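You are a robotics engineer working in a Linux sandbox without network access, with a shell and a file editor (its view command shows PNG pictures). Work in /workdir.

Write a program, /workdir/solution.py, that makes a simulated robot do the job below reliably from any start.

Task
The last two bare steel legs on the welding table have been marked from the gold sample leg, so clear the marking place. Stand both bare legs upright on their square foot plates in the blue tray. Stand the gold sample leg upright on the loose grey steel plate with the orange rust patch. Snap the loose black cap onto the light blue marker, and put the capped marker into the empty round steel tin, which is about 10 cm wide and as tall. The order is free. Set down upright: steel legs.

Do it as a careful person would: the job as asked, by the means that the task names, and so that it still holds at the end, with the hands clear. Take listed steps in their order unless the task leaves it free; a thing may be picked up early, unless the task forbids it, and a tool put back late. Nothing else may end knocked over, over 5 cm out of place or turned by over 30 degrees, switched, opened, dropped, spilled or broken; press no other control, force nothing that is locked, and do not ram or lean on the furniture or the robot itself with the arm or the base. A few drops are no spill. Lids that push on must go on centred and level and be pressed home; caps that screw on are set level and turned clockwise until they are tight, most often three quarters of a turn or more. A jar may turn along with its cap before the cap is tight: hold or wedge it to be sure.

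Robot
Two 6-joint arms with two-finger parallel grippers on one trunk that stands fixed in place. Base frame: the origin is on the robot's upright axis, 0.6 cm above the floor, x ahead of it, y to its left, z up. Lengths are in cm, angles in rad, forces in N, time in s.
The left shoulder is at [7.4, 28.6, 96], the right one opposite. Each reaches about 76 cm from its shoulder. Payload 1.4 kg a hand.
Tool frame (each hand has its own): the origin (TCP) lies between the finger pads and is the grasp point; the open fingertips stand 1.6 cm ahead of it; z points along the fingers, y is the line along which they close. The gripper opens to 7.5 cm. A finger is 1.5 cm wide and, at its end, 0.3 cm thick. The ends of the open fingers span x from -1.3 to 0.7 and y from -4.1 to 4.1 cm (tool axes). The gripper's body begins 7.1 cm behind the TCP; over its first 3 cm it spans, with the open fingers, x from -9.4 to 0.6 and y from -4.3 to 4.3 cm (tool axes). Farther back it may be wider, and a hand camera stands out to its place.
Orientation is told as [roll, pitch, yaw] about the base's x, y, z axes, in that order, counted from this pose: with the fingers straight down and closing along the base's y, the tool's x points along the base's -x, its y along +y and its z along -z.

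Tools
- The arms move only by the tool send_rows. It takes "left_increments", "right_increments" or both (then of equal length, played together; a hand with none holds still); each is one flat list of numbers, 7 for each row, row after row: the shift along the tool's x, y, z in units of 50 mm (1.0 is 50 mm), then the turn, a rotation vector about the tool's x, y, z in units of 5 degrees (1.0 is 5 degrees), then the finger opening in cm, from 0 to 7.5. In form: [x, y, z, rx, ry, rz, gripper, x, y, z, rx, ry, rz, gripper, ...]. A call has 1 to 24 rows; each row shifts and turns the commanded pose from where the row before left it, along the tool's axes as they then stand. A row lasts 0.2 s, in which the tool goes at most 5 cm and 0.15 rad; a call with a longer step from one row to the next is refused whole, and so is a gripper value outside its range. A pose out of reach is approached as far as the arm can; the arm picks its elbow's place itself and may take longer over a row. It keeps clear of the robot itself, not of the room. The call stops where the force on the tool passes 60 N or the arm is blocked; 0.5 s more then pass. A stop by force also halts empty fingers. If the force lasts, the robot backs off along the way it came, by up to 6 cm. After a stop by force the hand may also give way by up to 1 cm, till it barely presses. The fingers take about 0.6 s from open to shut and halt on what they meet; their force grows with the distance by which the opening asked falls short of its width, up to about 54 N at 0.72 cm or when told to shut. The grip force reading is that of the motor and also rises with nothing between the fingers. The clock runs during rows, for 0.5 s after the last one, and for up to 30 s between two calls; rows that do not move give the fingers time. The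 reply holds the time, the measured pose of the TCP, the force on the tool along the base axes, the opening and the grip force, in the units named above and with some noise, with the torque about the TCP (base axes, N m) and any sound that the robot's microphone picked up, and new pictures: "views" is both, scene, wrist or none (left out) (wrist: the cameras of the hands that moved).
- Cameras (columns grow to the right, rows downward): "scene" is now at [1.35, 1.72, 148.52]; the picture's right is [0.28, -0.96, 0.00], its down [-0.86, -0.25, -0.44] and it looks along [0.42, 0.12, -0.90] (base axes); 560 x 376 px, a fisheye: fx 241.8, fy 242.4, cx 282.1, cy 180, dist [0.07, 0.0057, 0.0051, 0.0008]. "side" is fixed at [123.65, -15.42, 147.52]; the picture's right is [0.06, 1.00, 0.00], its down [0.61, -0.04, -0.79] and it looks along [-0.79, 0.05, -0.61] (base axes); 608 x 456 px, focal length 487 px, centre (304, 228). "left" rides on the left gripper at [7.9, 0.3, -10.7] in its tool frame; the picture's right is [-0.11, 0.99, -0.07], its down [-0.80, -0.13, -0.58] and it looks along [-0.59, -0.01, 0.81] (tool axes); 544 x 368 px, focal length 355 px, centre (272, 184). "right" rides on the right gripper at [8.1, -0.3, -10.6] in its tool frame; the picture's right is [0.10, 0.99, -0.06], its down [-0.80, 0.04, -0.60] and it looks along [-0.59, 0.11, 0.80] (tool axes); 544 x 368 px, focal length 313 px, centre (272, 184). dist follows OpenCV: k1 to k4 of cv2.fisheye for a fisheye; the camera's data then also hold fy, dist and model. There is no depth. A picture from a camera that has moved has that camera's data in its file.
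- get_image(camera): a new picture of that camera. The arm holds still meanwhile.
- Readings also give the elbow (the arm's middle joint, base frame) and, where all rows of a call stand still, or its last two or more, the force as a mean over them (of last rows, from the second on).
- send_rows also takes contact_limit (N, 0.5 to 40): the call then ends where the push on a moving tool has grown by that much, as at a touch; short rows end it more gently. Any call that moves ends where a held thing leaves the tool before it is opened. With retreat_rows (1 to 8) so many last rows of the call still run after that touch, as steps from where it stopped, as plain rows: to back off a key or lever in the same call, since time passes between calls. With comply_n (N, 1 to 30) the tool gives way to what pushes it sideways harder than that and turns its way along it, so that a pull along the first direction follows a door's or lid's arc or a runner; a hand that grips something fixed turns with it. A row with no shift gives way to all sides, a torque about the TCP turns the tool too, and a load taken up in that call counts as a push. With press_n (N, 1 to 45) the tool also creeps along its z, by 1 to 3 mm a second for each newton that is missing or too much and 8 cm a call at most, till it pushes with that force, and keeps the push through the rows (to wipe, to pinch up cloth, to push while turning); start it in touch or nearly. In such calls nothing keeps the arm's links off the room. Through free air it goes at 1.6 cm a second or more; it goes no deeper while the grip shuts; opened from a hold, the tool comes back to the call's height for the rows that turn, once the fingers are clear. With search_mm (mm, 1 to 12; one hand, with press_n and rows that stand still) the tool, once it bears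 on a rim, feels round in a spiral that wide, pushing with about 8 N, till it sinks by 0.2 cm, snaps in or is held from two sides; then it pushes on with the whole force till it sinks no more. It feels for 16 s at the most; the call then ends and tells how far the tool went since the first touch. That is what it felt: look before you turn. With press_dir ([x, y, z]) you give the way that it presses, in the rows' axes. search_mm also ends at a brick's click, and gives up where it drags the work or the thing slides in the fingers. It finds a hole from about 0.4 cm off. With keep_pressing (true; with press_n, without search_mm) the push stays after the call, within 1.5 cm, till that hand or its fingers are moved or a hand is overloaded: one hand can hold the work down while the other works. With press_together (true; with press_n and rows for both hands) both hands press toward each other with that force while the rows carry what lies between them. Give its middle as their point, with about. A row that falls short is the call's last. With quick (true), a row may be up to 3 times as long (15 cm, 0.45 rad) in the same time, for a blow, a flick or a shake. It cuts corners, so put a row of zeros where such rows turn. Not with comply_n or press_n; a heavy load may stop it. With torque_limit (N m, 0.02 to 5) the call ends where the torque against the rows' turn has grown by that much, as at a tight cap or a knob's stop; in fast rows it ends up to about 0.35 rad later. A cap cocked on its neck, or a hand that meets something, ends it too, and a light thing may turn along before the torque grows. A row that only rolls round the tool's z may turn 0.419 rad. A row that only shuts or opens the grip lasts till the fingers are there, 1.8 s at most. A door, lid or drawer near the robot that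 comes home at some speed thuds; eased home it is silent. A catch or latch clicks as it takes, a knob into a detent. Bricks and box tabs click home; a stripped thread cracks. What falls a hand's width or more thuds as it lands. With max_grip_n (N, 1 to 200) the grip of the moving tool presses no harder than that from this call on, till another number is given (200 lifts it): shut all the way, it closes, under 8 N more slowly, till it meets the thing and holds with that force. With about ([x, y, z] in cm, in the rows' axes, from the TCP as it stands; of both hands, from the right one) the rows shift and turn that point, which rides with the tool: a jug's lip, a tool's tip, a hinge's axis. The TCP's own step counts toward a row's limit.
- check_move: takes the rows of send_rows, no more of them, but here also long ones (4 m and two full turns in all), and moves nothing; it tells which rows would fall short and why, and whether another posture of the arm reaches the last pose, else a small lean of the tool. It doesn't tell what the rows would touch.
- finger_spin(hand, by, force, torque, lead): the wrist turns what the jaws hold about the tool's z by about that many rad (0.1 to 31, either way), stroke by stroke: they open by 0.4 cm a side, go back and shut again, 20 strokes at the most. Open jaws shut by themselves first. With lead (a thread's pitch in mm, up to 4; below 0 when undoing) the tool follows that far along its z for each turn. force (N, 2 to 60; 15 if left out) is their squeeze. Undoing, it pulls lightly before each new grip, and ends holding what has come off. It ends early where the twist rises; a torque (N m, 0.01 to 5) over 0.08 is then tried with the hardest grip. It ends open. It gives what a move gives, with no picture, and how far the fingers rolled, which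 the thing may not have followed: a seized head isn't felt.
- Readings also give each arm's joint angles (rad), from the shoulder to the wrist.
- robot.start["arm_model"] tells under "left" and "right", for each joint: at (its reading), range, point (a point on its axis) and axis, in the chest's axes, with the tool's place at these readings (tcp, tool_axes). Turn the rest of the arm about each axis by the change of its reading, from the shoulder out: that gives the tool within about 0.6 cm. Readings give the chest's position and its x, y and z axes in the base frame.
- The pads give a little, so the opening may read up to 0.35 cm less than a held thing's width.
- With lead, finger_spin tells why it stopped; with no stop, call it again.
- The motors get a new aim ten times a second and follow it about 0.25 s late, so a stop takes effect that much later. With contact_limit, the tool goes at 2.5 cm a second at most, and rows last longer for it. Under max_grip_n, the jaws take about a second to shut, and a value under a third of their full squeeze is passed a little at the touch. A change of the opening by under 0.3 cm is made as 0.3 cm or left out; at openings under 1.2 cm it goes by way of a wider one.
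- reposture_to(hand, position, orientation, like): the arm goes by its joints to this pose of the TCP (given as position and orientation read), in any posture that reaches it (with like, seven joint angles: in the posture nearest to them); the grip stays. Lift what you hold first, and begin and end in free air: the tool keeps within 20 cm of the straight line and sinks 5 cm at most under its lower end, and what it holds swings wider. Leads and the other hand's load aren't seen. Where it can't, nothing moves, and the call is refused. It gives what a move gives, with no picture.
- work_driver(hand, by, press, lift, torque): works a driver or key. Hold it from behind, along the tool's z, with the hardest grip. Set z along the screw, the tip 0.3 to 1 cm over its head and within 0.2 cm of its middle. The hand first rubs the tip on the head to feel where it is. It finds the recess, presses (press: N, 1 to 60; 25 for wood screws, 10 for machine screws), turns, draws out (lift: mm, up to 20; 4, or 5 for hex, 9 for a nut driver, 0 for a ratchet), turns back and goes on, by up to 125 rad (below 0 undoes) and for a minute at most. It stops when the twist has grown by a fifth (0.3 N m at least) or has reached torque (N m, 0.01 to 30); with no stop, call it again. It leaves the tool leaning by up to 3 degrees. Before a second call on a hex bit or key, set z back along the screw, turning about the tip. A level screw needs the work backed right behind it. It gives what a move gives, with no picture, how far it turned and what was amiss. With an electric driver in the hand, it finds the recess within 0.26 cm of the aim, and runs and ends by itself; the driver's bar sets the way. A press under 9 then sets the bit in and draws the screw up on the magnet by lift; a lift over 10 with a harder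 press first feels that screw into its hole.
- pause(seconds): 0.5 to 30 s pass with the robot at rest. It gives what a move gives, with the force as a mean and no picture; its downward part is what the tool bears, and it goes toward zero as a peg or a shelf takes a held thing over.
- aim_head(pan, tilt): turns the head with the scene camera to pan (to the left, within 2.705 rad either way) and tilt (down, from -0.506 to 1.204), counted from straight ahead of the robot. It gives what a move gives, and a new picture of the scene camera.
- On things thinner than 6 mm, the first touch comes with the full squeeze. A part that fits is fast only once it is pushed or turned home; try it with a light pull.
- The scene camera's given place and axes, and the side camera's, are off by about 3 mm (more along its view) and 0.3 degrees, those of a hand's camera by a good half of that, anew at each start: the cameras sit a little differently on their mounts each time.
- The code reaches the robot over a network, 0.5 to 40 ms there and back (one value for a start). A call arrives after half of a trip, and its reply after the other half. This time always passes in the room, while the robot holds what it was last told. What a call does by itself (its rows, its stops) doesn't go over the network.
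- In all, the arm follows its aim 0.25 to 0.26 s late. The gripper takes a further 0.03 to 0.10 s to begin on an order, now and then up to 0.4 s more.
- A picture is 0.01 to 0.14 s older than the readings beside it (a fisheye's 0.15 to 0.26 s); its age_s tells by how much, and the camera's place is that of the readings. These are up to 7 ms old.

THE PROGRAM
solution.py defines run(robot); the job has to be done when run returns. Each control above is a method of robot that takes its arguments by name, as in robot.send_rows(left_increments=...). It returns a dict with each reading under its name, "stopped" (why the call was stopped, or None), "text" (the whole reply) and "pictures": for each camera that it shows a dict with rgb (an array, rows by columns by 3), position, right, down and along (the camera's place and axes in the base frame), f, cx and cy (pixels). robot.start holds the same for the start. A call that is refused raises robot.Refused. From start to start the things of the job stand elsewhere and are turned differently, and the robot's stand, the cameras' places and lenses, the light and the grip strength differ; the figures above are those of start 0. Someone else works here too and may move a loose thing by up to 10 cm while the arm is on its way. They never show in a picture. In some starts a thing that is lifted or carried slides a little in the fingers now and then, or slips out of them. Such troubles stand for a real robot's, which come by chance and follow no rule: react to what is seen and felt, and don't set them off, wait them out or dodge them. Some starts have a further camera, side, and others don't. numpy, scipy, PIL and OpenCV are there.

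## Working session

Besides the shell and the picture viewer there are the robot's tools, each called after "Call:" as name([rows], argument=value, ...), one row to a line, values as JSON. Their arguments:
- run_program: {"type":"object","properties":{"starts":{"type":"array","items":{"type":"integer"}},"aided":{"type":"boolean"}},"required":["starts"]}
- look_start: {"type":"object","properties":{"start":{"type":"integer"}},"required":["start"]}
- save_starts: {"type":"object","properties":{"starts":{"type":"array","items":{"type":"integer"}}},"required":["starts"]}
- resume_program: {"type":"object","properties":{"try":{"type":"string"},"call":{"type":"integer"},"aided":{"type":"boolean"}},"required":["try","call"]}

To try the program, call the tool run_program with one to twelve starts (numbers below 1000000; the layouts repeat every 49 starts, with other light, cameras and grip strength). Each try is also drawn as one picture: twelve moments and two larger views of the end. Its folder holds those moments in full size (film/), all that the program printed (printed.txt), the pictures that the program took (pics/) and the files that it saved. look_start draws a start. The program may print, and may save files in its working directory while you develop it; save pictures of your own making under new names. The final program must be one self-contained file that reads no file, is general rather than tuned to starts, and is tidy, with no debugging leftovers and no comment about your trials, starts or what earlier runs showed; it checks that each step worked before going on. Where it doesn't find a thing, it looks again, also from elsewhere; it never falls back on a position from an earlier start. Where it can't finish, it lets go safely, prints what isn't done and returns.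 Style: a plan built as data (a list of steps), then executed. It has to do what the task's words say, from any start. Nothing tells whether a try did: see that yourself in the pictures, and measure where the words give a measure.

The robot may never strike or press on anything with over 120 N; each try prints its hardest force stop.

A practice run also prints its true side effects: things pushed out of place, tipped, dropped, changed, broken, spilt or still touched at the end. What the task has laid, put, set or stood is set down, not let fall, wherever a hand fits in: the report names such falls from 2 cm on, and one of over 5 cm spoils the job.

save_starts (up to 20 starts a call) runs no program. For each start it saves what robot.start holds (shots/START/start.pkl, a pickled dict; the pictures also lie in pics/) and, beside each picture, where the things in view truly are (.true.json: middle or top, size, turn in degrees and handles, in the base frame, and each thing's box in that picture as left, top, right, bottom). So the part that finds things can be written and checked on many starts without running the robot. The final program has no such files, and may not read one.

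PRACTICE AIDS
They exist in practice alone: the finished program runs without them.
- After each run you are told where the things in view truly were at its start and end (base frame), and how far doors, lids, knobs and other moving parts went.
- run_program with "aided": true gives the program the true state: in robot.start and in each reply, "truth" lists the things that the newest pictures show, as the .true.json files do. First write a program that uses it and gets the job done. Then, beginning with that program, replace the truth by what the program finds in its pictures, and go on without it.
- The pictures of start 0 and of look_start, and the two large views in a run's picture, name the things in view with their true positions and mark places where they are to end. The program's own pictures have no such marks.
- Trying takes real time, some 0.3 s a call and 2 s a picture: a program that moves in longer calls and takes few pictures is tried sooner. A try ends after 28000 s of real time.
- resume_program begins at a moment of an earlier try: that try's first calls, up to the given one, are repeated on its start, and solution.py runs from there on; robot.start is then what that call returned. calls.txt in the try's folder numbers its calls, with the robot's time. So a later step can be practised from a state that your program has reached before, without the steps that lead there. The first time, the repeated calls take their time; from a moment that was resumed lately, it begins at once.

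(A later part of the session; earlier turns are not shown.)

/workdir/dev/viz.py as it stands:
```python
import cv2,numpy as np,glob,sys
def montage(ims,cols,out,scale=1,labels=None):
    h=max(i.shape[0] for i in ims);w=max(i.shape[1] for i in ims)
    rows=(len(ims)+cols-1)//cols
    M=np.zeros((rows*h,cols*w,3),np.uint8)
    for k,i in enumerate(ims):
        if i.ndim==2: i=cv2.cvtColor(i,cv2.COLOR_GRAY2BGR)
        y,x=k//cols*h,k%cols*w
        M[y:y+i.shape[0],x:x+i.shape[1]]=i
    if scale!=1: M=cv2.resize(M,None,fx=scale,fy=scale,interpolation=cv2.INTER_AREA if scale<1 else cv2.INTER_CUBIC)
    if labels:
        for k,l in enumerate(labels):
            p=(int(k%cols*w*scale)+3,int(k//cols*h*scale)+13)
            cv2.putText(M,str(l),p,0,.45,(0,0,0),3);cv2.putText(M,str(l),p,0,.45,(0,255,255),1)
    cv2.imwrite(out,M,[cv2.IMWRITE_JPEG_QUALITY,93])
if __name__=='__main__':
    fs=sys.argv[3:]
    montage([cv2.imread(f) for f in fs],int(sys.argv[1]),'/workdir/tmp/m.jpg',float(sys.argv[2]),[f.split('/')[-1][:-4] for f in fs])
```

```bash
cd /workdir && cat src/75_joint* src/80_job* dev/tail.py dev/x_two.py dev/sub.py dev/c.sh dev/o.sh dev/t_plan.py
```

```text
# ---------------------------------------------------------------- putting the cap on

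TIP_AT_MOUTH = MARKER_HALF + CAP_HALF
SHOWINGS = [(2.5, 5, -4.5), (2.5, -5, -4.5), (2.5, 0, 0), (1.5, 0, 0)]  # the marker's tip, from the cap's mouth


class Joint:
    """Marker and cap, each in one hand and facing each other."""

    def __init__(self, scene, marker, cap):
        self.scene, self.marker, self.cap, self.arm = scene, marker, cap, marker.holder

    @property
    def distance(self):
        return dot(self.cap.place - self.marker.place, self.marker.pose[:3, 0])

    def lined_up(self, tip):
        """The pose of the marker's hand that sets it parallel to the cap, with its tip here from the mouth."""
        marker, cap = self.marker.pose, self.cap.pose
        rotation = turn(np.cross(cap[:3, 0], marker[:3, 0])) @ marker[:3, :3]
        return frame(apply(cap, [np.add(tip, (TIP_AT_MOUTH, 0, 0))])[0], rotation) @ inv(marker) @ self.arm.pose

    def line_up(self):
        """Show the marker to the cameras on both sides of the cap and before it."""
        for tip in SHOWINGS:
            self.arm.move(self.lined_up(tip), 0.6)
            self.arm.settle(0.2)
            seen = False
            for camera in ("scene", self.cap.holder.side):
                view = self.scene.view(camera, [self.marker, self.cap])
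                self.scene.check(view)
                seen |= self.scene.check(view, [self.marker, self.cap])[self.marker].good
        if not seen:
            raise Setback("the marker isn't seen before the cap")
        self.arm.move(self.lined_up((0.7, 0, 0)), 0.3)
        self.arm.settle(0.07)

    def insert(self):
        """Push the nose lightly into the cap, and wag it till it is in."""
        home, axes = self.lined_up((SEATED - TIP_AT_MOUTH - 1.3, 0, 0)), self.cap.pose[:3, :3]
        self.arm.move(home, 0.3)
        for stroke in range(12):
            if self.distance < SEATED - 0.6:
                break
            if self.distance < SEATED + 0.8:
                return
            swing = axes @ (0, np.cos(1.2 * stroke), np.sin(1.2 * stroke)) * (0.5 + 0.06 * stroke)
            self.arm.follow(shifted(home, np.outer(np.sin(np.linspace(0, 2 * np.pi, 20)), swing)))
        raise Setback("the marker's nose didn't find into the cap")

    def squeeze(self, force):
        """Have both hands push toward each other with this force."""
        count, arms = int(abs(force - self.arm.lift)) + 3, (self.arm, self.cap.holder)
        forces = np.linspace(self.arm.lift, force, count)
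        self.scene.link.drive({arm: arm.commands([arm.goal] * count, forces) for arm in arms})
        for arm in arms:
            arm.lift = force

    def press(self):
        """Press till the cap snaps on, and try it with a light pull."""
        link = self.scene.link
        link.sounds = ""
        for thing in (self.marker, self.cap):
            arm = thing.holder
            arm.goal, arm.lift_point, arm.lift_way = arm.angles, thing.local[:3, 3], thing.pose[:3, 0]
        while "snap" not in link.sounds and self.arm.lift < HARDEST_PRESS:
            self.squeeze(self.arm.lift + 2.5)
            if self.distance < SEATED - 0.7 - 0.04 * self.arm.lift:
                break
        self.squeeze(0)
        before = self.distance
        self.squeeze(-2)
        holds = self.distance < before + 0.7
        self.squeeze(0)
        if not (holds and "snap" in link.sounds):
            raise Setback("the cap didn't snap on")

    def make(self):
        self.line_up()
        drawn_back = self.lined_up((3, 0, 0))
        try:
            self.insert()
            self.press()
        except Setback:
            self.unload()
            self.arm.move(drawn_back, 0.5)
            raise
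        self.unload()

    def unload(self):
        for thing in (self.marker, self.cap):
            thing.holder.unload()


# ---------------------------------------------------------------- the job

THINGS = {"blue tray": TRAY, "marker": MARKER, "gold leg": GOLD_LEG, "first bare leg": BARE_LEG,
          "second bare leg": BARE_LEG, "tin": TIN, "cap": CAP, "rusty plate": PLATE}
TRIES, ROUNDS = 5, 4


class Job(Worker):
    def __init__(self, robot):
        super().__init__(robot, THINGS)
        self.tray, self.marker, self.gold, *self.bare, self.tin, self.cap, self.plate = self.scene.things.values()

    def surveyed(self):
        return self.planner.ground is not None

    def within(self, leg, support):
        """Whether the leg is thought to stand on the support."""
        if not (leg.known and support.known) or leg.holder:
            return False
        corners = apply(inv(support.pose) @ leg.pose, FOOT_CORNERS)
        return bool((abs(corners[:, :2]) < ((15.8, 12.8) if support is self.tray else (9.2, 7.2))).all())

    def stands_on(self, leg, support):
        """Whether a close look shows the leg upright on the support."""
        if self.within(leg, support):
            self.locate(support)
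            self.locate(leg)
        return self.within(leg, support)

    def stand(self, leg, support):
        def goals():
            if support is self.plate:
                return self.planner.on_plate(leg, support)
            other, = (other for other in self.bare if other is not leg)
            if not other.known or self.within(other, support):
                return self.planner.in_tray(leg, support)
            return self.planner.sharing_tray(leg, support, other)

        self.bring(leg, goals, support)

    def capped(self):
        return self.marker.kind is CAPPED_MARKER

    def cap_marker(self):
        """Join marker and cap between the two hands; the hand that gets to the tin better keeps them."""
        marker, cap, planner = self.marker, self.cap, self.planner
        self.fetch([marker, cap], lambda: planner.capping(marker, cap))
        self.park()
        with_marker, with_cap = planner.meeting(marker, cap)
        self.travel(cap.holder, with_cap)
        self.travel(marker.holder, shifted(with_marker, -6 * (with_marker @ marker.local)[:3, 0]))
        Joint(self.scene, marker, cap).make()
        grasps = {marker.holder: inv(marker.local), cap.holder: CAP_ON_MARKER @ inv(cap.local)}
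        cap.lose()
        marker.kind = CAPPED_MARKER
        goals = planner.in_tin(self.tin)
        keeper, other = sorted(grasps, key=lambda arm: planner.strain(arm, marker, grasps[arm][None], goals).min())
        marker.held_by(keeper, grasps[keeper])
        other.fingers(5)
        other.move(other.aim @ frame(-5 * UP))

    def in_tin(self):
        """Whether the capped marker, being nowhere else, shows in the tin."""
        if not self.capped() or self.marker.known:
            return False
        self.locate(self.tin)
        shunned = []
        for _ in range(3):
            view = self.scene.view(self.look_at(self.tin.place, shunned).side)
            self.scene.check(view)
            if view.light_blue_in(self.scene.relative(view, self.tin, self.scene.estimate.mean)) > 1.1:
                return True
            shunned.append(view.told_pose[:3, 3])
        return False

    def stow_marker(self):
        if not self.capped():
            raise Setback("the marker has no cap on")
        self.bring(self.marker, lambda: self.planner.in_tin(self.tin), self.tin)
        self.marker.lose()


@dataclass
class Step:
    name: str
    do: object
    done: object
    arguments: tuple = ()


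def plan(job):
    first, second = job.bare
    return [Step("stand the first bare leg in the tray", job.stand, job.stands_on, (first, job.tray)),
            Step("stand the second bare leg in the tray", job.stand, job.stands_on, (second, job.tray)),
            Step("snap the cap onto the marker", job.cap_marker, job.capped),
            Step("put the capped marker into the tin", job.stow_marker, job.in_tin),
            Step("stand the gold leg on the rusty plate", job.stand, job.stands_on, (job.gold, job.plate))]


def work_at(job, step):
    """Try a step till it is seen to be done; tells how many tries that took, or None."""
    for tries in range(TRIES + 1):
        try:
            job.recover()
            if step.done(*step.arguments):
                return tries
            if tries < TRIES:
                step.do(*step.arguments)
        except Setback as setback:
            print(f"{step.name}: {setback}")
    return None


def run(robot):
    """Go through the plan till one whole round finds nothing left to do."""
    job = Job(robot)
    steps = plan(job)
    tries = [None] * len(steps)
    if work_at(job, Step("find the things", job.survey, job.surveyed)):
        for _ in range(ROUNDS):
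            tries = [work_at(job, step) for step in steps]
            if set(tries) == {0}:
                break
    job.withdraw()
    undone = [step.name for step, count in zip(steps, tries) if count is None]
    print("Not done: " + "; ".join(undone) if undone else "All steps are done.")


# ================================================================ development only
import builtins,pickle,time,traceback
np.set_printoptions(precision=2,suppress=True,linewidth=200)
_f=open('out.txt','w');_T={};_L=[];_S={'n':0,'t':0,'v':0}
def dbg(*a): builtins.print('[%d %.0f]'%(_S['n'],_S['t']),*a,file=_f,flush=True)
def print(*a):
    dbg('PRINT',*a);_S['p']=_S.get('p',0)+1
    if a[0].startswith(('Not done','All steps')): builtins.print(_S['p']-1,'setbacks;',a[0][:90])
_call=Link.call
def call(s,name,**k):
    r=_call(s,name,**k);_S['n']+=1;_S['t']=s.reading['time']
    for t in r.get('truth') or []:
        if 'centre' in t or 'top' in t: _T[t['name']]={'tilt':0,'centre':t.get('top'),**t,'n':_S['n']}
    _L.append((name,k,r))
    if r.get('heard'): dbg('HEARD',r['heard'])
    if r.get('stopped'): dbg('STOP',r['stopped'])
    if 'out of reach' in r['text']: dbg('SHORT',[l for l in r['text'].split('\n') if 'out of reach' in l][0][-120:])
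    return r
Link.call=call
def terr(t):
    N={'blue tray':['blue steel tray'],'gold leg':['gold sample leg'],'tin':['quench tin'],'cap':['marker cap']}.get(t.name,['fresh steel leg','marked steel leg'] if 'bare' in t.name else [t.name])
    C=[_T[n] for n in N if n in _T]
    if not C or not t.known: return ''
    c=min(C,key=lambda c:norm(t.place[:2]-c['centre'][:2]));y=np.radians(c['yaw'])+('marker' in c['name'])*np.pi/2
    return ' e%.1f/%d'%(norm(t.place[:2]-c['centre'][:2]),np.degrees(wrap(yaw_of(t.pose)-y,t.kind.period if t.name!='cap' else 2*np.pi)))+('t%d'%c['tilt'] if c['tilt'] not in(0,90) else '')
def sn(t): return t.name.split()[0 if 'leg' in t.name else -1]
_view=Scene.view
def view(s,camera,*a):
    v=_view(s,camera,*a);v.rgb=s.link.reading['pictures'][camera]['rgb'];v.n=_S['n'];_S['view']=v;return v
Scene.view=view
def draw(s,v,M,tag):
    dbg(tag,v.camera,'z%.1f'%s.table,' | '.join('%s %d%% %.2f%s%s'%(sn(t),100*m.shown,m.merit,'' if m.good else '!!',terr(t)) for t,m in M.items() if m.shown))
    im=np.ascontiguousarray(np.asarray(v.rgb,np.uint8)[...,::-1]);im[v.free<.5]=im[v.free<.5]*.8+np.float32([25,0,25])
    for t in s.things.values():
        if not t.known: continue
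        col=(255,255,0) if t not in M else (0,255,0) if M[t].good else (0,0,255)
        for q in v.pixels(apply(s.relative(v,t,s.estimate.mean),s.edges(v,t,s.estimate.mean)[0])):
            q=q*.5+q.mean(0)*.5
            if abs(q).max()<2000: cv2.line(im,*[tuple(x) for x in np.round(q*16).astype(int)],col,1,cv2.LINE_AA,4)
    cv2.imwrite('v%03d_%s.jpg'%(v.n,v.camera),im)
_check=Scene.check
def check(s,v,*a):
    M=_check(s,v,*a);draw(s,v,M,'check');v.M=M;return M
Scene.check=check
_seek=Scene.seek
def seek(s,v,t,around,radius,match=None):
    p=t.pose if t.known else None;m=_seek(s,v,t,around,radius,match)
    if m is not match and m.good: dbg('  seek moved',t.name,'by',np.array(apart(p,t.pose)) if p is not None else '','to',t.place);draw(s,v,{**getattr(v,'M',{}),t:m},'  seek')
    return m
Scene.seek=seek
def short(x): return x.name if isinstance(x,Thing) else x.side if isinstance(x,Arm) else str(x) if isinstance(x,(int,float,np.integer,bool)) else ''
def traced(cls,name,after=False):
    f=getattr(cls,name)
    def g(s,*a,**k):
        if not after: dbg('>',name,*map(short,a))
        r=f(s,*a,**k)
        if after: dbg('   ',s.side,name,*map(short,a),'->',r,'at',s.pose[:3,3],'htl',np.array(hand_turns(s.pose)),'err',(s.pose-s.aim)[:3,3],'lift %.1f gap %.2f'%(s.lift,s.gap))
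        return r
    setattr(cls,name,g)
for n in ('take','put','locate'): traced(Worker,n)
for n in ('stand','cap_marker','stow_marker'): traced(Job,n)
for n in ('touch','fingers','weigh','settle'): traced(Arm,n,True)
def tell(J,tag,pic=True):
    if not _T: return dbg('    est',tag,'%.2f'%J.distance)
    if pic: J.scene.link.call('get_image',camera='scene')
    a,b=_T['marker'],_T['marker cap'];R=J.cap.pose[:3,:3];t=np.subtract(a['centre'],b['centre'])@R;e=(J.marker.place-J.cap.place)@R
    dbg('    TRUE',tag,t,'est-true',e-t,'' if a['n']==b['n']==_S['n'] else 'STALE')
def told(name):
    f=getattr(Joint,name)
    def g(s):
        n=_S['n']
        try: return f(s)
        finally: tell(s,name+' %d'%(_S['n']-n))
    setattr(Joint,name,g)
for n in ('line_up','insert','press'): told(n)
_sq=Joint.squeeze
def sq(s,f): _sq(s,f);dbg('      squeeze',f,'%.2f'%s.distance,*[(1000*(x.angles-x.goal)).round() for x in (s.arm,s.cap.holder)])
Joint.squeeze=sq
_carry=Worker.carry
def carry(s,arm,poses):
    E=[]
    def follow(p,lift=None): Arm.follow(arm,p,lift);E.append('%.1f/%.1f'%(arm.held.place[2]-s.scene.table,norm(arm.error)))
    arm.follow=follow
    try: return _carry(s,arm,poses)
    finally: del arm.follow;dbg('    carry',*E)
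Worker.carry=carry
_lb=View.light_blue_in
def lb(s,p): r=_lb(s,p);dbg('    blue %.2f'%r);return r
View.light_blue_in=lb
_wd=Thing.weigh_direction
def wd(s,e): _wd(s,e);dbg('    taper %.1f'%e,terr(s))
Thing.weigh_direction=wd
_run=run
def run(robot):
    t0=time.process_time();_L.append(('start',{},robot.start))
    try: _run(robot)
    except Exception: dbg(traceback.format_exc());raise
    finally: pickle.dump(_L,open('log.pkl','wb'));dbg('cpu %.0f'%(time.process_time()-t0))
def quick(robot):
    _L.append(('start',{},robot.start))
    job=Job(robot)
    for t in robot.start.get('truth') or []:
        if 'centre' in t: _T[t['name']]=t
    job.park();job.link.call("aim_head", pan=0.0, tilt=0.95);job.link.call("get_image",camera="scene")
    N={'blue tray':'blue steel tray','gold leg':'gold sample leg','tin':'quench tin','cap':'marker cap','first bare leg':'fresh steel leg','second bare leg':'marked steel leg'}
    sc=job.scene
    for n,t in sc.things.items():
        c=_T[N.get(n,n)];t.rests(flat(*c['centre'],np.radians(c['yaw'])+('marker' in c['name'])*np.pi/2),.3);t.sure=True
    z=_T['marker']['centre'][2]-.65
    sc.estimate.impose(lambda s:s[...,sc.height]+72-z,.2);sc.check(sc.view('scene'));job.planner.note_ground()
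    return job
def experiment(f):
    global _run
    _run=lambda robot:f(quick(robot))
@experiment
def _(job):
    P=Joint.press;n=[0]
    def press(s):
        n[0]+=1
        if n[0]<3: raise Setback('dry')
        P(s)
    Joint.press=press
    for st in plan(job)[2:4]:
        r=work_at(job,st);dbg('RESULT',st.name,r)
        if r is None: break
    job.withdraw()
def sub(f,a,b):
    f='/workdir/'+f;s=open(f).read();assert s.count(a)==1,(f,a,s.count(a));open(f,'w').write(s.replace(a,b))
def method(f,name,new):
    """replace a def (any indent) by new text"""
    import re
    f='/workdir/'+f;L=open(f).read().split('\n')
    idx=[i for i,l in enumerate(L) if re.match(r'\s*(def|class) %s\b'%name,l)];assert len(idx)==1,(name,idx)
    i=idx[0];ind=len(L[i])-len(L[i].lstrip());j=i+1
    while j<len(L) and (not L[j].strip() or len(L[j])-len(L[j].lstrip())>ind): j+=1
    while not L[j-1].strip(): j-=1
    if not new.strip(): j+=1
    open(f,'w').write('\n'.join(L[:i]+(new.strip('\n').split('\n') if new.strip() else [])+L[j:]))
for d in /workdir/runs/$1_start*; do echo == ${d##*_}; grep "TRUE\|PRINT\|HEARD\|STOP\|SHORT\|blue \|Error" $d/out.txt | grep -v ": dry\|check\|seek\|locate\|> " | sed 's/  */ /g; s/snap the cap onto the marker//; s/put the capped marker into the tin/STOW/; s/TRUE //; s/ [0-9]*\]/]/; s/est-true/e/; s/stand the //' | cut -c1-120; done
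#!/bin/sh
# o.sh run from to [width]
awk -v a=$2 -v b=$3 '{n=substr($1,2)+0; if(n>=a&&n<=b)print}' /workdir/runs/$1/out.txt | grep -v "${SKIP:-settle}" | cut -c1-${4:-170}
exec(open('/workdir/dev/load.py').read())
from multiprocessing import Pool
def layout(s):
    f='/workdir/tmp/lay%d.pkl'%s
    if os.path.exists(f): return pickle.load(open(f,'rb'))
    T={t['name']:tpose(t) for t in truth(s).values() if t['name'] in NAMES}
    for r in runs('0*'):
        if int(r.split('start')[-1].split('_')[0])%49==s and os.path.exists(r+'/log.pkl') and len(T)<8:
            for n,k,x in log(r):
                for t in x.get('truth') or []:
                    if t['name'] in NAMES: T.setdefault(t['name'],tpose(t))
    pickle.dump(T,open(f,'wb'));return T
def setup(s):
    T=layout(s)
    sc=Scene(Fake(start(s)),NAMES);sc.estimate.mean[0]=T['quench tin'][2,3]-72
    for n,t in sc.things.items(): t.rests(T[n],.1);t.sure=True
    pl=Planner(sc);pl.note_ground();return sc,pl
def one(s):
    sc,pl=setup(s);o='%2d'%s;t0=time.time()
    tray,tin,gold,plate,fresh,marked,marker,cap=sc.things.values()
    def do(c,G):
        k=pl.strain(c.arm,c.thing,c.grasp[None],G)[0];i,=cheapest(k,'place');c.thing.rests(G.poses[i],.1);return k[i]
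    def move(t,G):
        o=''
        for i in range(3):
            c=pl.choose(t,pl.leaving(t,G).min(-1,initial=np.inf))
            if c.cost==np.inf: return o+' FAIL'
            o+=' %s%.1f'%(c.arm.side[0],c.cost);do(c,c.stop or G)
            if not c.stop: return o
        return o+' LOOP'
    def pair():
        o=''
        for i in range(5):
            W=[list(map(pl.choose,(marker,cap),t)) for t in pl.capping(marker,cap)]
            w=min(W,key=lambda w:sum(c.cost for c in w))
            if sum(c.cost for c in w)==np.inf: return o+' FAIL %s'%np.array([c.cost for w in W for c in w])
            R=[c for c in w if c.stop]
            if not R: break
            do(R[0],R[0].stop);o+=' %s:%s%.1f'%(R[0].thing.name[-3:],R[0].arm.side[0],R[0].cost)
        for c in w: c.thing.held_by(c.arm,c.grasp);o+=' %s%.1f t%.1f'%(c.arm.side[0],c.cost,hand_turns(c.grasp)[1])
        a,b=pl.meeting(marker,cap);o+=' %s'%(a@marker.local)[:3,3].round()
        g={marker.holder:inv(marker.local),cap.holder:CAP_ON_MARKER@inv(cap.local)};cap.lose();marker.kind=CAPPED_MARKER;G=pl.in_tin(tin)
        k=min(g,key=lambda a:pl.strain(a,marker,g[a][None],G).min());marker.held_by(k,g[k])
        return o+' tin'+move(marker,G)
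    for f in (lambda:move(fresh,pl.sharing_tray(fresh,tray,marked)),lambda:move(marked,pl.in_tray(marked,tray)),pair,lambda:(marker.lose(),cap.lose(),move(gold,pl.on_plate(gold,plate)))[2]):
        try: o+=' |'+f()
        except Setback as e: o+=' | FAIL '+str(e)[12:]
    return o+' %ds'%(time.time()-t0)
if __name__=='__main__':
    for o in Pool(2).imap(one,[int(a) for a in sys.argv[1:]] or range(49)): print(o,flush=True)
```

```bash
cd /workdir && ls runs | tail -50 | tr '\n' ' '; for s in 0 12 13 5; do echo == $s; grep "PRINT" runs/017_start$s/out.txt | grep -v "snap the cap\|no cap on" | cut -c1-130 | head -14; done
```

```text
010_start116 010_start125 010_start139 010_start141 011_start0 011_start7 012_start3 013_start0 013_start10 013_start11 013_start12 013_start14 013_start2 013_start3 013_start4 013_start5 013_start6 013_start8 013_start9 014_start0 014_start10 014_start12 014_start2 014_start9 015_start0 016_start4 017_start0 017_start10 017_start11 017_start12 017_start13 017_start14 017_start19 017_start2 017_start3 017_start4 017_start5 017_start8 018_start0 019_start0 019_start3 019_start9 020_start0 020_start3 020_start41 020_start9 021_start0 021_start3 021_start41 021_start9 == 0
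[1496 2999] PRINT stand the first bare leg in the tray: the first bare leg is nowhere to be seen
[1584 3305] PRINT stand the first bare leg in the tray: the first bare leg is nowhere to be seen
[1668 3594] PRINT stand the first bare leg in the tray: the first bare leg is nowhere to be seen
[1762 3915] PRINT stand the first bare leg in the tray: the first bare leg is nowhere to be seen
[1905 4373] PRINT stand the first bare leg in the tray: the first bare leg didn't come down where it should
[1909 4381] PRINT stand the second bare leg in the tray: the first bare leg caught on something
[1912 4388] PRINT stand the second bare leg in the tray: the first bare leg caught on something
[1915 4394] PRINT stand the second bare leg in the tray: the first bare leg caught on something
[1918 4400] PRINT stand the second bare leg in the tray: the first bare leg caught on something
[1921 4407] PRINT stand the second bare leg in the tray: the first bare leg caught on something
[1939 4445] PRINT stand the gold leg on the rusty plate: the first bare leg caught on something
[1942 4452] PRINT stand the gold leg on the rusty plate: the first bare leg caught on something
[1945 4458] PRINT stand the gold leg on the rusty plate: the first bare leg caught on something
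[1948 4466] PRINT stand the gold leg on the rusty plate: the first bare leg caught on something
== 12
[261 752] PRINT stand the second bare leg in the tray: the second bare leg is nowhere to be seen
[325 962] PRINT stand the second bare leg in the tray: the second bare leg is nowhere to be seen
[353 1061] PRINT stand the second bare leg in the tray: there is no way to handle the second bare leg
[359 1075] PRINT stand the second bare leg in the tray: there is no way to handle the second bare leg
[952 2311] PRINT stand the second bare leg in the tray: the second bare leg isn't seen in its place
[969 2374] PRINT stand the second bare leg in the tray: the second bare leg isn't seen in its place
[985 2436] PRINT stand the second bare leg in the tray: the second bare leg isn't seen in its place
[1001 2498] PRINT stand the second bare leg in the tray: the second bare leg isn't seen in its place
[1017 2560] PRINT stand the second bare leg in the tray: the second bare leg isn't seen in its place
[1431 3406] PRINT stand the second bare leg in the tray: the second bare leg isn't seen in its place
[1447 3469] PRINT stand the second bare leg in the tray: the second bare leg isn't seen in its place
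[1463 3532] PRINT stand the second bare leg in the tray: the second bare leg isn't seen in its place
[1479 3594] PRINT stand the second bare leg in the tray: the second bare leg isn't seen in its place
[1495 3655] PRINT stand the second bare leg in the tray: the second bare leg isn't seen in its place
== 13
[177 443] PRINT stand the second bare leg in the tray: the second bare leg isn't seen in its place
[195 504] PRINT stand the second bare leg in the tray: the second bare leg isn't seen in its place
[213 565] PRINT stand the second bare leg in the tray: the second bare leg isn't seen in its place
[230 622] PRINT stand the second bare leg in the tray: the second bare leg isn't seen in its place
[248 682] PRINT stand the second bare leg in the tray: the second bare leg isn't seen in its place
[890 1896] PRINT stand the second bare leg in the tray: the second bare leg isn't seen in its place
[907 1954] PRINT stand the second bare leg in the tray: the second bare leg isn't seen in its place
[923 2008] PRINT stand the second bare leg in the tray: the second bare leg isn't seen in its place
[940 2066] PRINT stand the second bare leg in the tray: the second bare leg isn't seen in its place
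[956 2120] PRINT stand the second bare leg in the tray: the second bare leg isn't seen in its place
[1506 3136] PRINT stand the second bare leg in the tray: the second bare leg isn't seen in its place
[1522 3189] PRINT stand the second bare leg in the tray: the second bare leg isn't seen in its place
[1538 3242] PRINT stand the second bare leg in the tray: the second bare leg isn't seen in its place
[1554 3296] PRINT stand the second bare leg in the tray: the second bare leg isn't seen in its place
== 5
[616 1294] PRINT stand the gold leg on the rusty plate: the gold leg isn't seen in its place
[1841 3725] PRINT stand the gold leg on the rusty plate: the rusty plate is nowhere to be seen
[1895 3861] PRINT stand the gold leg on the rusty plate: the rusty plate isn't seen in its place
[1959 4019] PRINT stand the gold leg on the rusty plate: the rusty plate is nowhere to be seen
[1996 4123] PRINT stand the gold leg on the rusty plate: the rusty plate is nowhere to be seen
```

```bash
cd /workdir && sh dev/o.sh 017_start13 0 196 230 | grep -v "carry\|fingers\|weigh\|touch"
```

```text
[6 19] check scene z71.3 tray 97% 0.58 e0.4/1 | marker 100% 0.67 e0.6/0 | gold 100% 0.53 e0.8/0 | first 100% 0.51 e0.0/0 | second 100% 0.50 e0.9/1 | tin 100% 0.49 e0.4/-2 | cap 100% 0.58
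[10 40] check left z72.0 tray 61% 0.57 e0.3/1 | marker 69% 0.62 e0.5/0 | second 66% 0.57 e0.7/1 | tin 60% 0.49 e0.5/2
[17 65] check right z72.2 tray 75% 0.57 e0.4/0 | marker 100% 0.64 e0.3/0 | gold 27% 0.50 e0.3/1 | first 92% 0.55 e0.1/0 | tin 53% 0.57 e0.3/0 | cap 100% 0.57 e0.2/0
[17 65] > locate blue tray
[19 69] check right z72.3 tray 66% 0.58 e0.3/0 | gold 14% 0.48 e0.4/1 | first 50% 0.50 e0.1/0 | tin 27% 0.46 e0.3/-1
[19 69] > locate marker
[21 74] check right z72.2 tray 35% 0.58 e0.3/0 | marker 100% 0.64 e0.2/0 | second 11% 0.47 e0.3/1 | tin 44% 0.52 e0.2/-1 | cap 100% 0.61 e0.1/0
[21 74]     taper 1.1  e0.1/0
[21 74] > locate gold leg
[23 78] check right z72.2 tray 45% 0.45 e0.2/1 | gold 100% 0.66 e0.3/0 | second 18% 0.42!! e0.2/1
[23 78] > locate first bare leg
[29 99] check left z72.3 tray 27% 0.39!! e0.1/1 | first 100% 0.57 e0.2/0
[29 99] > locate second bare leg
[34 118] check right z72.2 gold 65% 0.56 e0.2/0 | second 100% 0.63 e0.3/0
[34 118] > locate tin
[39 138] check left z72.2 tray 25% 0.37!! e0.2/1 | tin 93% 0.57 e0.2/-1 | cap 100% 0.57 e0.2/1
[39 138]     taper 1.3  e0.2/1
[39 138] > locate cap
[41 141] check left z72.3 marker 100% 0.64 e0.2/0 | tin 55% 0.56 e0.1/0 | cap 100% 0.58 e0.1/1
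[41 141]     taper 1.4  e0.1/1
[41 141] > locate rusty plate
[47 163] check left z72.3 gold 14% 0.48 e0.2/0 | tin 18% 0.45 e0.1/0 | cap 100% 0.55 e0.2/1
[49 167] check left z72.3 marker 100% 0.65 e0.2/0 | tin 100% 0.59 e0.1/-2 | cap 100% 0.61 e0.1/1
[51 172] check left z72.3 marker 66% 0.57 e0.2/0 | second 12% 0.44 e0.4/0 | cap 100% 0.58 e0.0/0
[53 178] check left z72.3 marker 94% 0.62 e0.2/0 | gold 56% 0.51 e0.2/0 | second 82% 0.48 e0.4/0 | tin 41% 0.57 e0.2/-1
[53 178]   seek moved rusty plate by  to [ 22.56 -21.71  72.35]
[53 178]   seek left z72.3 marker 94% 0.62 e0.1/0 | gold 56% 0.51 e0.1/0 | second 82% 0.48 e0.3/0 | tin 41% 0.57 e0.1/-1 | plate 66% 0.56 e0.3/0
[55 183] check left z72.3 marker 47% 0.51 e0.1/0 | plate 62% 0.56 e0.4/0
[62 212] check right z72.3 marker 27% 0.50 e0.1/0 | plate 95% 0.64 e0.2/0
[62 212] > stand first bare leg blue tray
[62 212] > locate blue tray
[68 237] check left z72.3 tray 68% 0.56 e0.1/0 | marker 36% 0.54 e0.1/0 | second 77% 0.51 e0.2/0
[68 237] > locate first bare leg
[70 242] check left z72.3 tray 22% 0.45 e0.1/1 | first 100% 0.56 e0.3/0
[70 242] > take left first bare leg 66
[72 250] check left z72.3 tray 68% 0.63 e0.1/0 | gold 51% 0.47 e0.1/0 | first 15% 0.55 e0.2/0 | second 92% 0.52 e0.2/0
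[83 266] > put left  blue tray
[90 276] check left z72.3 tray 20% 0.51 e0.2/0
[102 296] check left z72.3 first 12% 0.49 e0.1/0
[102 296] > locate blue tray
[104 299] check left z72.3 tray 61% 0.59 e0.2/0 | gold 91% 0.59 e0.2/0 | first 100% 0.56 e0.1/0
[106 304] check left z72.3 tray 68% 0.59 e0.2/0 | marker 25% 0.51 e0.2/0 | first 100% 0.46 e0.2/0 | second 48% 0.44 e0.2/0
[106 304] > locate first bare leg
[108 308] check left z72.3 tray 62% 0.55 e0.2/0 | marker 44% 0.61 e0.2/0 | first 100% 0.50 e0.2/0 | second 71% 0.51 e0.2/0
[108 308] > stand second bare leg blue tray
[108 308] > locate blue tray
[110 312] check left z72.3 tray 66% 0.55 e0.1/0 | gold 86% 0.60 e0.2/0 | first 100% 0.54 e0.2/0
[110 312] > locate second bare leg
[116 334] check right z72.3 gold 67% 0.57 e0.2/0 | second 100% 0.64 e0.2/0
[116 334] > take right second bare leg 62
[118 339] check right z72.3 tray 68% 0.47 e0.2/0 | gold 76% 0.60 e0.2/0 | first 38% 0.50 e0.2/0 | second 18% 0.52 e0.3/0
[129 356] > put right 
[142 376] check right z72.3 tray 75% 0.47 e0.3/0 | marker 83% 0.61 e0.1/0 | first 23% 0.42!! e0.3/0 | second 18% 0.52 e0.3/1 | tin 60% 0.57 e0.2/-1 | cap 100% 0.54 e0.1/0
[142 376] > locate second bare leg
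[144 381] check right z72.3 marker 86% 0.60 e0.1/0 | second 100% 0.67 e0.4/0
[144 381] > take right second bare leg 34
[147 392] check right z72.3 tray 25% 0.40!! e0.3/0 | gold 74% 0.60 e0.2/0 | second 37% 0.65 e0.4/0
[155 405] > put right 
[171 431] check right z72.3 tray 58% 0.47 e0.3/0 | marker 97% 0.62 e0.1/0 | gold 29% 0.54 e0.3/0 | first 82% 0.51 e0.2/0 | second 38% 0.60 e0.3/0 | tin 27% 0.47 e0.2/-1
[171 431] > locate second bare leg
[173 434] check right z72.2 tray 50% 0.45 e0.3/0 | marker 69% 0.54 e0.0/0 | gold 80% 0.60 e0.3/0 | first 17% 0.46 e0.3/0 | second 100% 0.59 e0.3/0
[173 434] > take right second bare leg 22
[176 443] check right z72.3 gold 16% 0.51 e0.3/0
[177 443] check scene z72.3 tray 92% 0.56 e0.2/0 | marker 100% 0.66 e0.2/0 | gold 100% 0.53 e0.3/0 | first 100% 0.53 e0.2/0 | tin 100% 0.48 e0.2/-1 | cap 100% 0.57 e0.1/0 | plate 66% 0.43 e0.4/1
[177 443] PRINT stand the second bare leg in the tray: the second bare leg isn't seen in its place
[177 443] > stand second bare leg blue tray
[177 443] > locate blue tray
[184 468] check left z72.3 tray 61% 0.59 e0.2/0 | gold 91% 0.59 e0.3/0 | first 100% 0.55 e0.3/0
[186 473] check left z72.3 tray 70% 0.57 e0.3/0 | marker 22% 0.52 e0.2/0 | first 100% 0.46 e0.3/0 | second 58% 0.48 e0.2/0
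[186 473] > locate second bare leg
[191 495] check right z72.3 tray 45% 0.41!! e0.3/0 | marker 86% 0.59 e0.1/0 | gold 90% 0.62 e0.3/0 | second 100% 0.60 e0.3/0
[191 495] > take right second bare leg 22
[194 504] check right z72.4 gold 15% 0.53 e0.3/0
[195 504] check scene z72.4 tray 92% 0.56 e0.3/0 | marker 100% 0.66 e0.3/0 | gold 100% 0.52 e0.3/0 | first 100% 0.53 e0.3/0 | tin 100% 0.48 e0.2/-1 | cap 100% 0.57 e0.0/0 | plate 66% 0.46 e0.3/0
[195 504] PRINT stand the second bare leg in the tray: the second bare leg isn't seen in its place
[195 504] > stand second bare leg blue tray
[195 504] > locate blue tray
```

```bash
cd /workdir && python3 dev/viz.py 2 1 runs/017_start13/v173_right.jpg runs/017_start13/v176_right.jpg runs/017_start13/v177_scene.jpg runs/017_start13/v118_right.jpg
```

```text
(no output)
```

View /workdir/tmp/m.jpg

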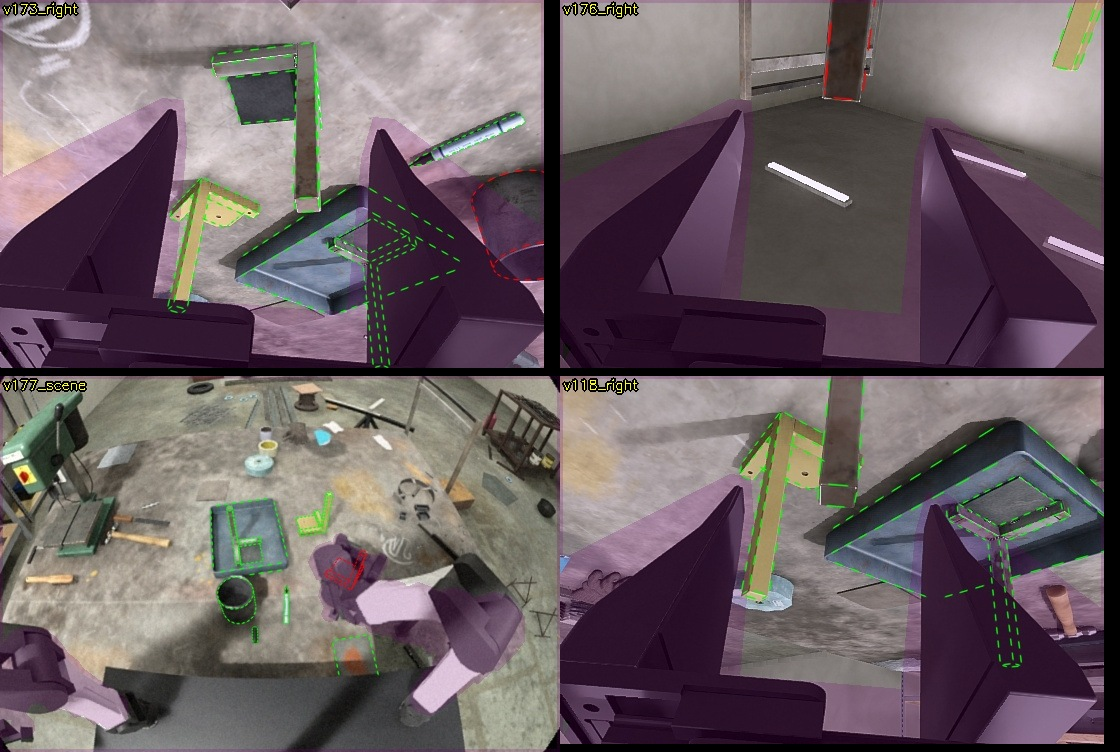

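```bash
cd /workdir && sh dev/o.sh 017_start12 110 262 220 | grep -v "carry\|fingers\|weigh\|touch" | head -50; echo; sh dev/o.sh 017_start12 935 953 220 | grep -v "carry\|fingers\|weigh\|touch"
```

```text
[110 256] check left z71.7 
[111 256] check scene z71.7 tray 61% 0.49 e0.4/0 | marker 100% 0.64 e0.3/0 | gold 100% 0.55 e0.3/0 | first 30% 0.55 e0.6/1 | tin 65% 0.46 e0.4/0 | cap 100% 0.51 e0.4/1 | plate 100% 0.55 e0.3/0
[121 273] check left z71.7 second 17% 0.52 e0.6/-1
[121 273] > locate blue tray
[123 278] check left z71.7 tray 61% 0.55 e0.4/0 | gold 70% 0.49 e0.4/0 | first 100% 0.57 e0.5/0 | second 80% 0.45 e0.5/0
[125 282] check left z71.7 tray 70% 0.56 e0.4/0 | gold 28% 0.47 e0.4/0 | first 88% 0.49 e0.5/0 | second 100% 0.43 e0.5/0
[125 282] > locate second bare leg
[127 286] check left z71.7 tray 46% 0.60 e0.5/0 | gold 97% 0.54 e0.5/0 | first 67% 0.46 e0.5/0 | second 100% 0.42!! e0.6/0
[129 291] check left z71.7 tray 74% 0.58 e0.4/0 | gold 100% 0.50 e0.4/0 | first 100% 0.50 e0.5/0 | second 94% 0.44 e0.5/0
[129 291]   seek moved second bare leg by [13.52  1.53] to [89.47 11.26 71.67]
[129 291]   seek left z71.7 tray 74% 0.58 e0.4/0 | gold 100% 0.50 e0.4/0 | first 100% 0.50 e0.5/0 | second 86% 0.51 e13.2/-87
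[136 319] check right z71.6 tray 85% 0.50 e0.4/0 | gold 74% 0.55 e0.3/0 | first 100% 0.48 e0.5/0 | second 72% 0.14!! e13.2/-87
[136 319]   seek moved second bare leg by [13.53  0.77] to [85.28 24.06 71.64]
[136 319]   seek right z71.6 tray 85% 0.50 e0.4/0 | gold 74% 0.55 e0.3/0 | first 100% 0.48 e0.5/0 | second 59% 0.50 e12.3/-43
[142 343] check left z71.6 tray 68% 0.56 e0.5/0 | gold 74% 0.39!! e0.3/0 | first 81% 0.41!! e0.5/0 | second 70% 0.16!! e12.3/-43
[149 370] check left z71.6 tray 50% 0.55 e0.5/0 | marker 52% 0.59 e0.5/0 | gold 100% 0.54 e0.3/0 | first 88% 0.51 e0.5/0 | second 75% 0.30!! e12.9/-10
[151 376] check left z71.6 tray 71% 0.53 e0.4/0 | gold 17% 0.45 e0.4/0 | first 69% 0.50 e0.5/0 | second 76% 0.27!! e12.9/-10
[157 399] check right z71.6 second 89% 0.33!! e45.9/-50 | plate 33% 0.50 e0.4/1
[160 408] check right z71.6 tray 25% 0.39!! e0.4/0 | second 97% 0.36!! e45.9/-50
[166 430] check left z71.6 tray 45% 0.61 e0.5/0 | gold 71% 0.52 e0.4/0 | first 58% 0.47 e0.6/0 | second 70% 0.27!! e9.2/-10
[168 435] check left z71.6 tray 48% 0.53 e0.4/0 | gold 73% 0.50 e0.5/0 | first 52% 0.57 e0.6/0 | second 68% 0.44 e10.1/-11
[168 435]   seek moved second bare leg by [0.94 0.11] to [86.1  16.69 71.95]
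[168 435]   seek left z71.6 tray 48% 0.53 e0.5/0 | gold 73% 0.50 e0.5/0 | first 52% 0.57 e0.6/0 | second 77% 0.46 e9.4/-5
[168 435] > stand second bare leg blue tray
[168 435] > locate blue tray
[170 440] check left z71.6 tray 70% 0.48 e0.5/0 | gold 72% 0.54 e0.5/0 | first 93% 0.50 e0.6/0 | second 84% 0.28!! e9.4/-5
[170 440] > locate second bare leg
[172 444] check left z71.7 tray 43% 0.55 e0.5/0 | gold 88% 0.53 e0.5/0 | first 30% 0.48 e0.6/0 | second 88% 0.25!! e9.4/-4
[174 450] check left z71.7 tray 70% 0.56 e0.5/0 | gold 66% 0.40!! e0.5/0 | first 82% 0.41!! e0.6/0 | second 91% 0.22!! e9.4/-5
[181 477] check left z71.7 tray 35% 0.53 e0.5/0 | marker 91% 0.58 e0.4/0 | gold 90% 0.51 e0.5/0 | first 86% 0.53 e0.6/0 | second 67% 0.24!! e12.8/-6 | plate 33% 0.49 e0.5/1
[183 483] check left z71.7 tray 76% 0.53 e0.5/0 | gold 19% 0.44 e0.4/0 | first 71% 0.50 e0.6/0 | second 78% 0.27!! e12.8/-6
[189 507] check right z71.7 second 91% 0.31!! e45.8/-50 | plate 33% 0.50 e0.4/1
[192 515] check right z71.6 tray 20% 0.44 e0.5/0 | second 94% 0.31!! e45.8/-50
[198 536] check left z71.6 tray 50% 0.61 e0.5/0 | gold 72% 0.51 e0.4/0 | first 65% 0.46 e0.6/0 | second 76% 0.31!! e9.4/-10
[200 542] check left z71.6 tray 48% 0.56 e0.5/0 | gold 73% 0.50 e0.5/0 | first 52% 0.56 e0.6/0 | second 73% 0.44 e9.7/-9
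[207 571] check right z71.6 tray 87% 0.56 e0.6/0 | gold 44% 0.58 e0.5/1 | first 94% 0.47 e0.6/0 | second 66% 0.24!! e9.7/-9
[213 596] check left z71.6 tray 60% 0.58 e0.6/0 | gold 62% 0.44 e0.5/0 | first 76% 0.44 e0.6/0
[219 622] check right z71.6 tray 89% 0.55 e0.7/0 | gold 65% 0.57 e0.4/0 | first 86% 0.48 e0.6/0
[226 648] check left z71.6 tray 35% 0.59 e0.7/0 | gold 14% 0.39!! e0.4/0 | first 9% 0.35!! e0.6/0
[228 652] check left z71.6 tray 41% 0.59 e0.5/0 | gold 100% 0.52 e0.5/0 | first 35% 0.46 e0.7/0
[230 656] check left z71.6 tray 79% 0.57 e0.5/0 | marker 38% 0.50 e0.6/1 | first 62% 0.41!! e0.7/0
[232 661] check left z71.6 tray 64% 0.54 e0.6/0 | gold 62% 0.48 e0.5/0 | first 96% 0.50 e0.6/1
[234 667] check left z71.6 tray 47% 0.53 e0.5/0 | first 27% 0.35!! e0.6/1
[236 670] check left z71.6 tray 35% 0.53 e0.5/0
[238 676] check left z71.6 tray 28% 0.54 e0.5/0 | gold 92% 0.54 e0.4/0 | first 28% 0.50 e0.5/2
[240 680] check left z71.6 tray 25% 0.46 e0.5/0 | gold 90% 0.54 e0.4/0 | first 15% 0.44 e0.6/3
[240 680]   seek moved second bare leg by  to [ 80.98 -19.6   71.63]
[240 680]   seek left z71.6 tray 25% 0.46 e0.6/0 | gold 90% 0.54 e0.5/0 | first 15% 0.44 e0.6/3 | second 67% 0.47 e34.9/-69
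[247 706] check right z71.6 tray 45% 0.34!! e0.6/0 | gold 81% 0.57 e0.5/0 | second 100% 0.11!! e35.0/-69
[249 710] check right z71.6 tray 20% 0.50 e0.6/0 | gold 100% 0.60 e0.4/0 | second 90% 0.13!! e35.0/-69

[936 2250] check left z71.8 tray 77% 0.57 e0.7/0 | first 100% 0.48 e0.7/0 | second 85% 0.34!! e7.1/-85
[936 2250] > stand second bare leg blue tray
[936 2250] > locate blue tray
[938 2255] check left z71.8 tray 81% 0.57 e0.7/0 | first 79% 0.51 e0.7/0 | second 85% 0.33!! e7.1/-85
[938 2255] > locate second bare leg
[944 2281] check right z71.8 tray 68% 0.59 e0.6/0 | first 86% 0.49 e0.6/0 | second 98% 0.42 e7.0/-85
[944 2281]   seek moved second bare leg by [1.37 0.03] to [81.85  8.14 72.14]
[944 2281]   seek right z71.8 tray 68% 0.59 e0.6/0 | first 86% 0.49 e0.6/0 | second 94% 0.46 e6.9/-87
[944 2281] > take left second bare leg 120
[951 2311] check left z71.8 second 12% 0.22!! e6.9/-87
[952 2311] check scene z71.8 tray 45% 0.49 e0.6/0 | gold 100% 0.48 e0.6/0 | tin 58% 0.48 e0.7/0 | plate 100% 0.42 e0.6/0
[952 2311] PRINT stand the second bare leg in the tray: the second bare leg isn't seen in its place
[952 2311] > stand second bare leg blue tray
[952 2311] > locate blue tray
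```

```bash
cd /workdir && sh dev/o.sh 017_start0 1380 1470 220 | grep -v "carry\|fingers\|weigh\|touch" | head -30; echo; sh dev/o.sh 017_start0 1840 1912 200 
```

```text
[1380 2614] PRINT snap the cap onto the marker: the cap didn't snap on
[1380 2614] > stow_marker
[1380 2614] PRINT put the capped marker into the tin: the marker has no cap on
[1380 2614] > stow_marker
[1380 2614] PRINT put the capped marker into the tin: the marker has no cap on
[1380 2614] > stow_marker
[1380 2614] PRINT put the capped marker into the tin: the marker has no cap on
[1380 2614] > stow_marker
[1380 2614] PRINT put the capped marker into the tin: the marker has no cap on
[1380 2614] > stow_marker
[1380 2614] PRINT put the capped marker into the tin: the marker has no cap on
[1380 2614] > locate rusty plate
[1380 2614] > put right 
[1394 2642] check right z71.0 tray 37% 0.51 e0.5/0 | marker 75% 0.23!! e8.4/-162t89 | first 27% 0.23!! e5.1/-154 | cap 100% 0.52 e0.6/-178t89
[1396 2646] check right z71.0 gold 100% 0.65 e0.7/0 | plate 95% 0.58 e0.6/0
[1396 2646] > locate gold leg
[1398 2649] check right z71.0 gold 100% 0.67 e0.7/0 | plate 95% 0.59 e0.6/0
[1398 2649] > stand first bare leg blue tray
[1398 2649] > locate blue tray
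[1404 2670] check left z71.0 tray 61% 0.55 e0.6/0 | marker 69% 0.09!! e8.5/-162t89 | first 94% 0.14!! e5.1/-154 | second 64% 0.46 e8.4/-89 | plate 33% 0.51 e0.6/0
[1404 2670]   seek moved first bare leg by [8.11 2.13] to [ 71.22 -10.41  71.04]
[1404 2670]   seek left z71.0 tray 61% 0.55 e0.6/0 | marker 69% 0.09!! e8.5/-162t89 | first 76% 0.46 e12.3/-32 | second 64% 0.46 e8.4/-89 | plate 33% 0.51 e0.6/0
[1406 2678] check left z71.0 tray 62% 0.59 e0.6/0 | first 42% 0.17!! e12.3/-32 | second 73% 0.42 e8.4/-89
[1413 2704] check right z71.0 tray 82% 0.57 e0.7/0 | first 71% 0.17!! e12.3/-32 | second 82% 0.48 e8.4/-89 | tin 48% 0.49 e0.5/-1
[1413 2704] > locate first bare leg
[1415 2710] check right z71.0 tray 56% 0.50 e0.8/0 | first 76% 0.18!! e12.3/-32 | second 88% 0.48 e8.4/-89
[1417 2714] check right z71.0 tray 78% 0.52 e0.7/0 | marker 77% 0.13!! e8.5/-162t89 | first 70% 0.15!! e12.3/-32 | second 50% 0.33!! e8.4/-89
[1425 2742] check left z71.0 tray 70% 0.58 e0.7/0 | marker 100% 0.16!! e8.5/-162t89 | gold 16% 0.45 e0.7/0 | first 90% 0.39!! e12.9/-158 | second 16% 0.38!! e8.4/-89 | plate 45% 0.46 e0.7/0
[1425 2742]   seek moved marker by [8.05 0.3 ] to [35.43 -6.67 71.68]
[1425 2742]   seek left z71.0 tray 70% 0.58 e0.7/0 | marker 75% 0.63 e0.6/-179t89 | gold 16% 0.45 e0.7/0 | first 90% 0.39!! e12.9/-158 | second 16% 0.38!! e8.4/-89 | plate 45% 0.46 e0.7/0

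[1840 4192] check right z71.0 tray 31% 0.56 e0.6/0 | second 54% 0.15!! e15.9/171
[1842 4197] check right z71.0 tray 63% 0.58 e0.4/0 | marker 75% 0.55 e0.6/-179t89 | second 63% 0.46 e15.9/173 | tin 90% 0.53 e0.3/-2 | cap 56% 0.45 e0.5/-179t89
[1848 4223] check left z71.0 tray 27% 0.46 e0.5/0 | second 42% 0.17!! e16.0/173
[1848 4223]   seek moved first bare leg by  to [69.79  7.83 71.29]
[1848 4223]   seek left z71.0 tray 27% 0.46 e0.5/0 | second 42% 0.17!! e16.0/173 | first 75% 0.48 e9.1/-29
[1850 4227] check left z71.0 tray 33% 0.51 e0.5/0 | first 90% 0.20!! e9.2/-29 | second 87% 0.15!! e16.0/173
[1852 4233] check left z71.0 tray 52% 0.58 e0.5/0 | first 96% 0.12!! e9.2/-29 | second 48% 0.17!! e16.0/173
[1854 4237] check left z71.0 tray 58% 0.49 e0.7/0 | marker 69% 0.61 e0.5/-179t89 | second 60% 0.12!! e16.0/173
[1860 4262] check right z71.0 tray 29% 0.49 e0.7/0
[1862 4267] check right z71.0 tray 58% 0.53 e0.7/0 | marker 75% 0.58 e0.6/-179t89 | gold 54% 0.55 e0.7/0 | cap 56% 0.42!! e0.5/-179t89 | plate 58% 0.56 e0.6/0
[1867 4289] check left z71.0 tray 29% 0.40!! e0.7/0 | second 62% 0.14!! e16.0/173
[1867 4289]   seek moved first bare leg by  to [69.33  8.75 71.28]
[1867 4289]   seek left z71.0 tray 29% 0.40!! e0.7/0 | second 62% 0.14!! e16.0/173 | first 74% 0.48 e9.7/-31
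[1869 4294] check left z71.0 tray 33% 0.52 e0.7/0 | first 89% 0.28!! e9.8/-31 | second 89% 0.16!! e16.0/173
[1869 4294]   seek moved first bare leg by [12.6   2.09] to [60.28 17.55 71.28]
[1869 4294]   seek left z71.0 tray 33% 0.52 e0.7/0 | first 77% 0.50 e8.7/-91 | second 89% 0.16!! e16.0/173
[1871 4300] check left z71.0 tray 72% 0.56 e0.7/0 | marker 50% 0.53 e0.6/-179t89 | gold 23% 0.36!! e0.7/0 | first 93% 0.40!! e8.7/-91 | second 72% 0.15!! e16.0/173
[1873 4305] check left z71.0 tray 87% 0.59 e0.8/0 | first 98% 0.45 e8.7/-90 | second 86% 0.23!! e16.0/173 | tin 20% 0.35!! e0.3/-2
[1873 4305] > take right first bare leg 22
[1880 4336] check right z71.0 first 20% 0.51 e8.6/-90
[1888 4348]     right fingers 0 -> None at [61.85 12.48 84.85] htl [ 1.17  1.34 -0.  ] err [-0.11  0.02 -0.27] lift 0.0 gap 1.58
[1890 4351]     right weigh -> None at [61.95 12.4  86.88] htl [ 1.17  1.35 -0.  ] err [-0.02 -0.05 -0.24] lift 7.5 gap 1.58
[1890 4351] > put right  blue tray
[1894 4358]     carry 6.2/0.1 5.9/0.5 2.9/0.4 5.8/0.6
[1895 4358] check right z71.0 
[1896 4358] check scene z71.0 tray 85% 0.59 e0.8/0 | marker 75% 0.66 e0.6/-179t89 | gold 95% 0.51 e0.6/0 | second 85% 0.24!! e18.4/-6 | tin 100% 0.43 e0.5/2 | cap 75% 0.58 e0.4/-179t89 | plate 79% 0.5
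[1904 4371]     right touch 6.0 5.5 -> True at [56.72  0.05 88.83] htl [1.2  1.36 0.  ] err [ 0.05  0.12 -0.29] lift 2.8 gap 1.58
[1905 4373] PRINT stand the first bare leg in the tray: the first bare leg didn't come down where it should
[1905 4373] > stand second bare leg blue tray
[1905 4373] > locate blue tray
[1905 4373] > put right 
[1909 4381]     carry 0.7/1.4 0.8/1.5 0.5/3.1 0.4/4.6
[1909 4381] PRINT stand the second bare leg in the tray: the first bare leg caught on something
[1909 4381] > stand second bare leg blue tray
[1909 4381] > locate blue tray
[1909 4381] > put right 
[1912 4388]     carry -2.6/4.6 -1.7/6.3 0.1/4.9
[1912 4388] PRINT stand the second bare leg in the tray: the first bare leg caught on something
[1912 4388] > stand second bare leg blue tray
[1912 4388] > locate blue tray
[1912 4388] > put right 
```

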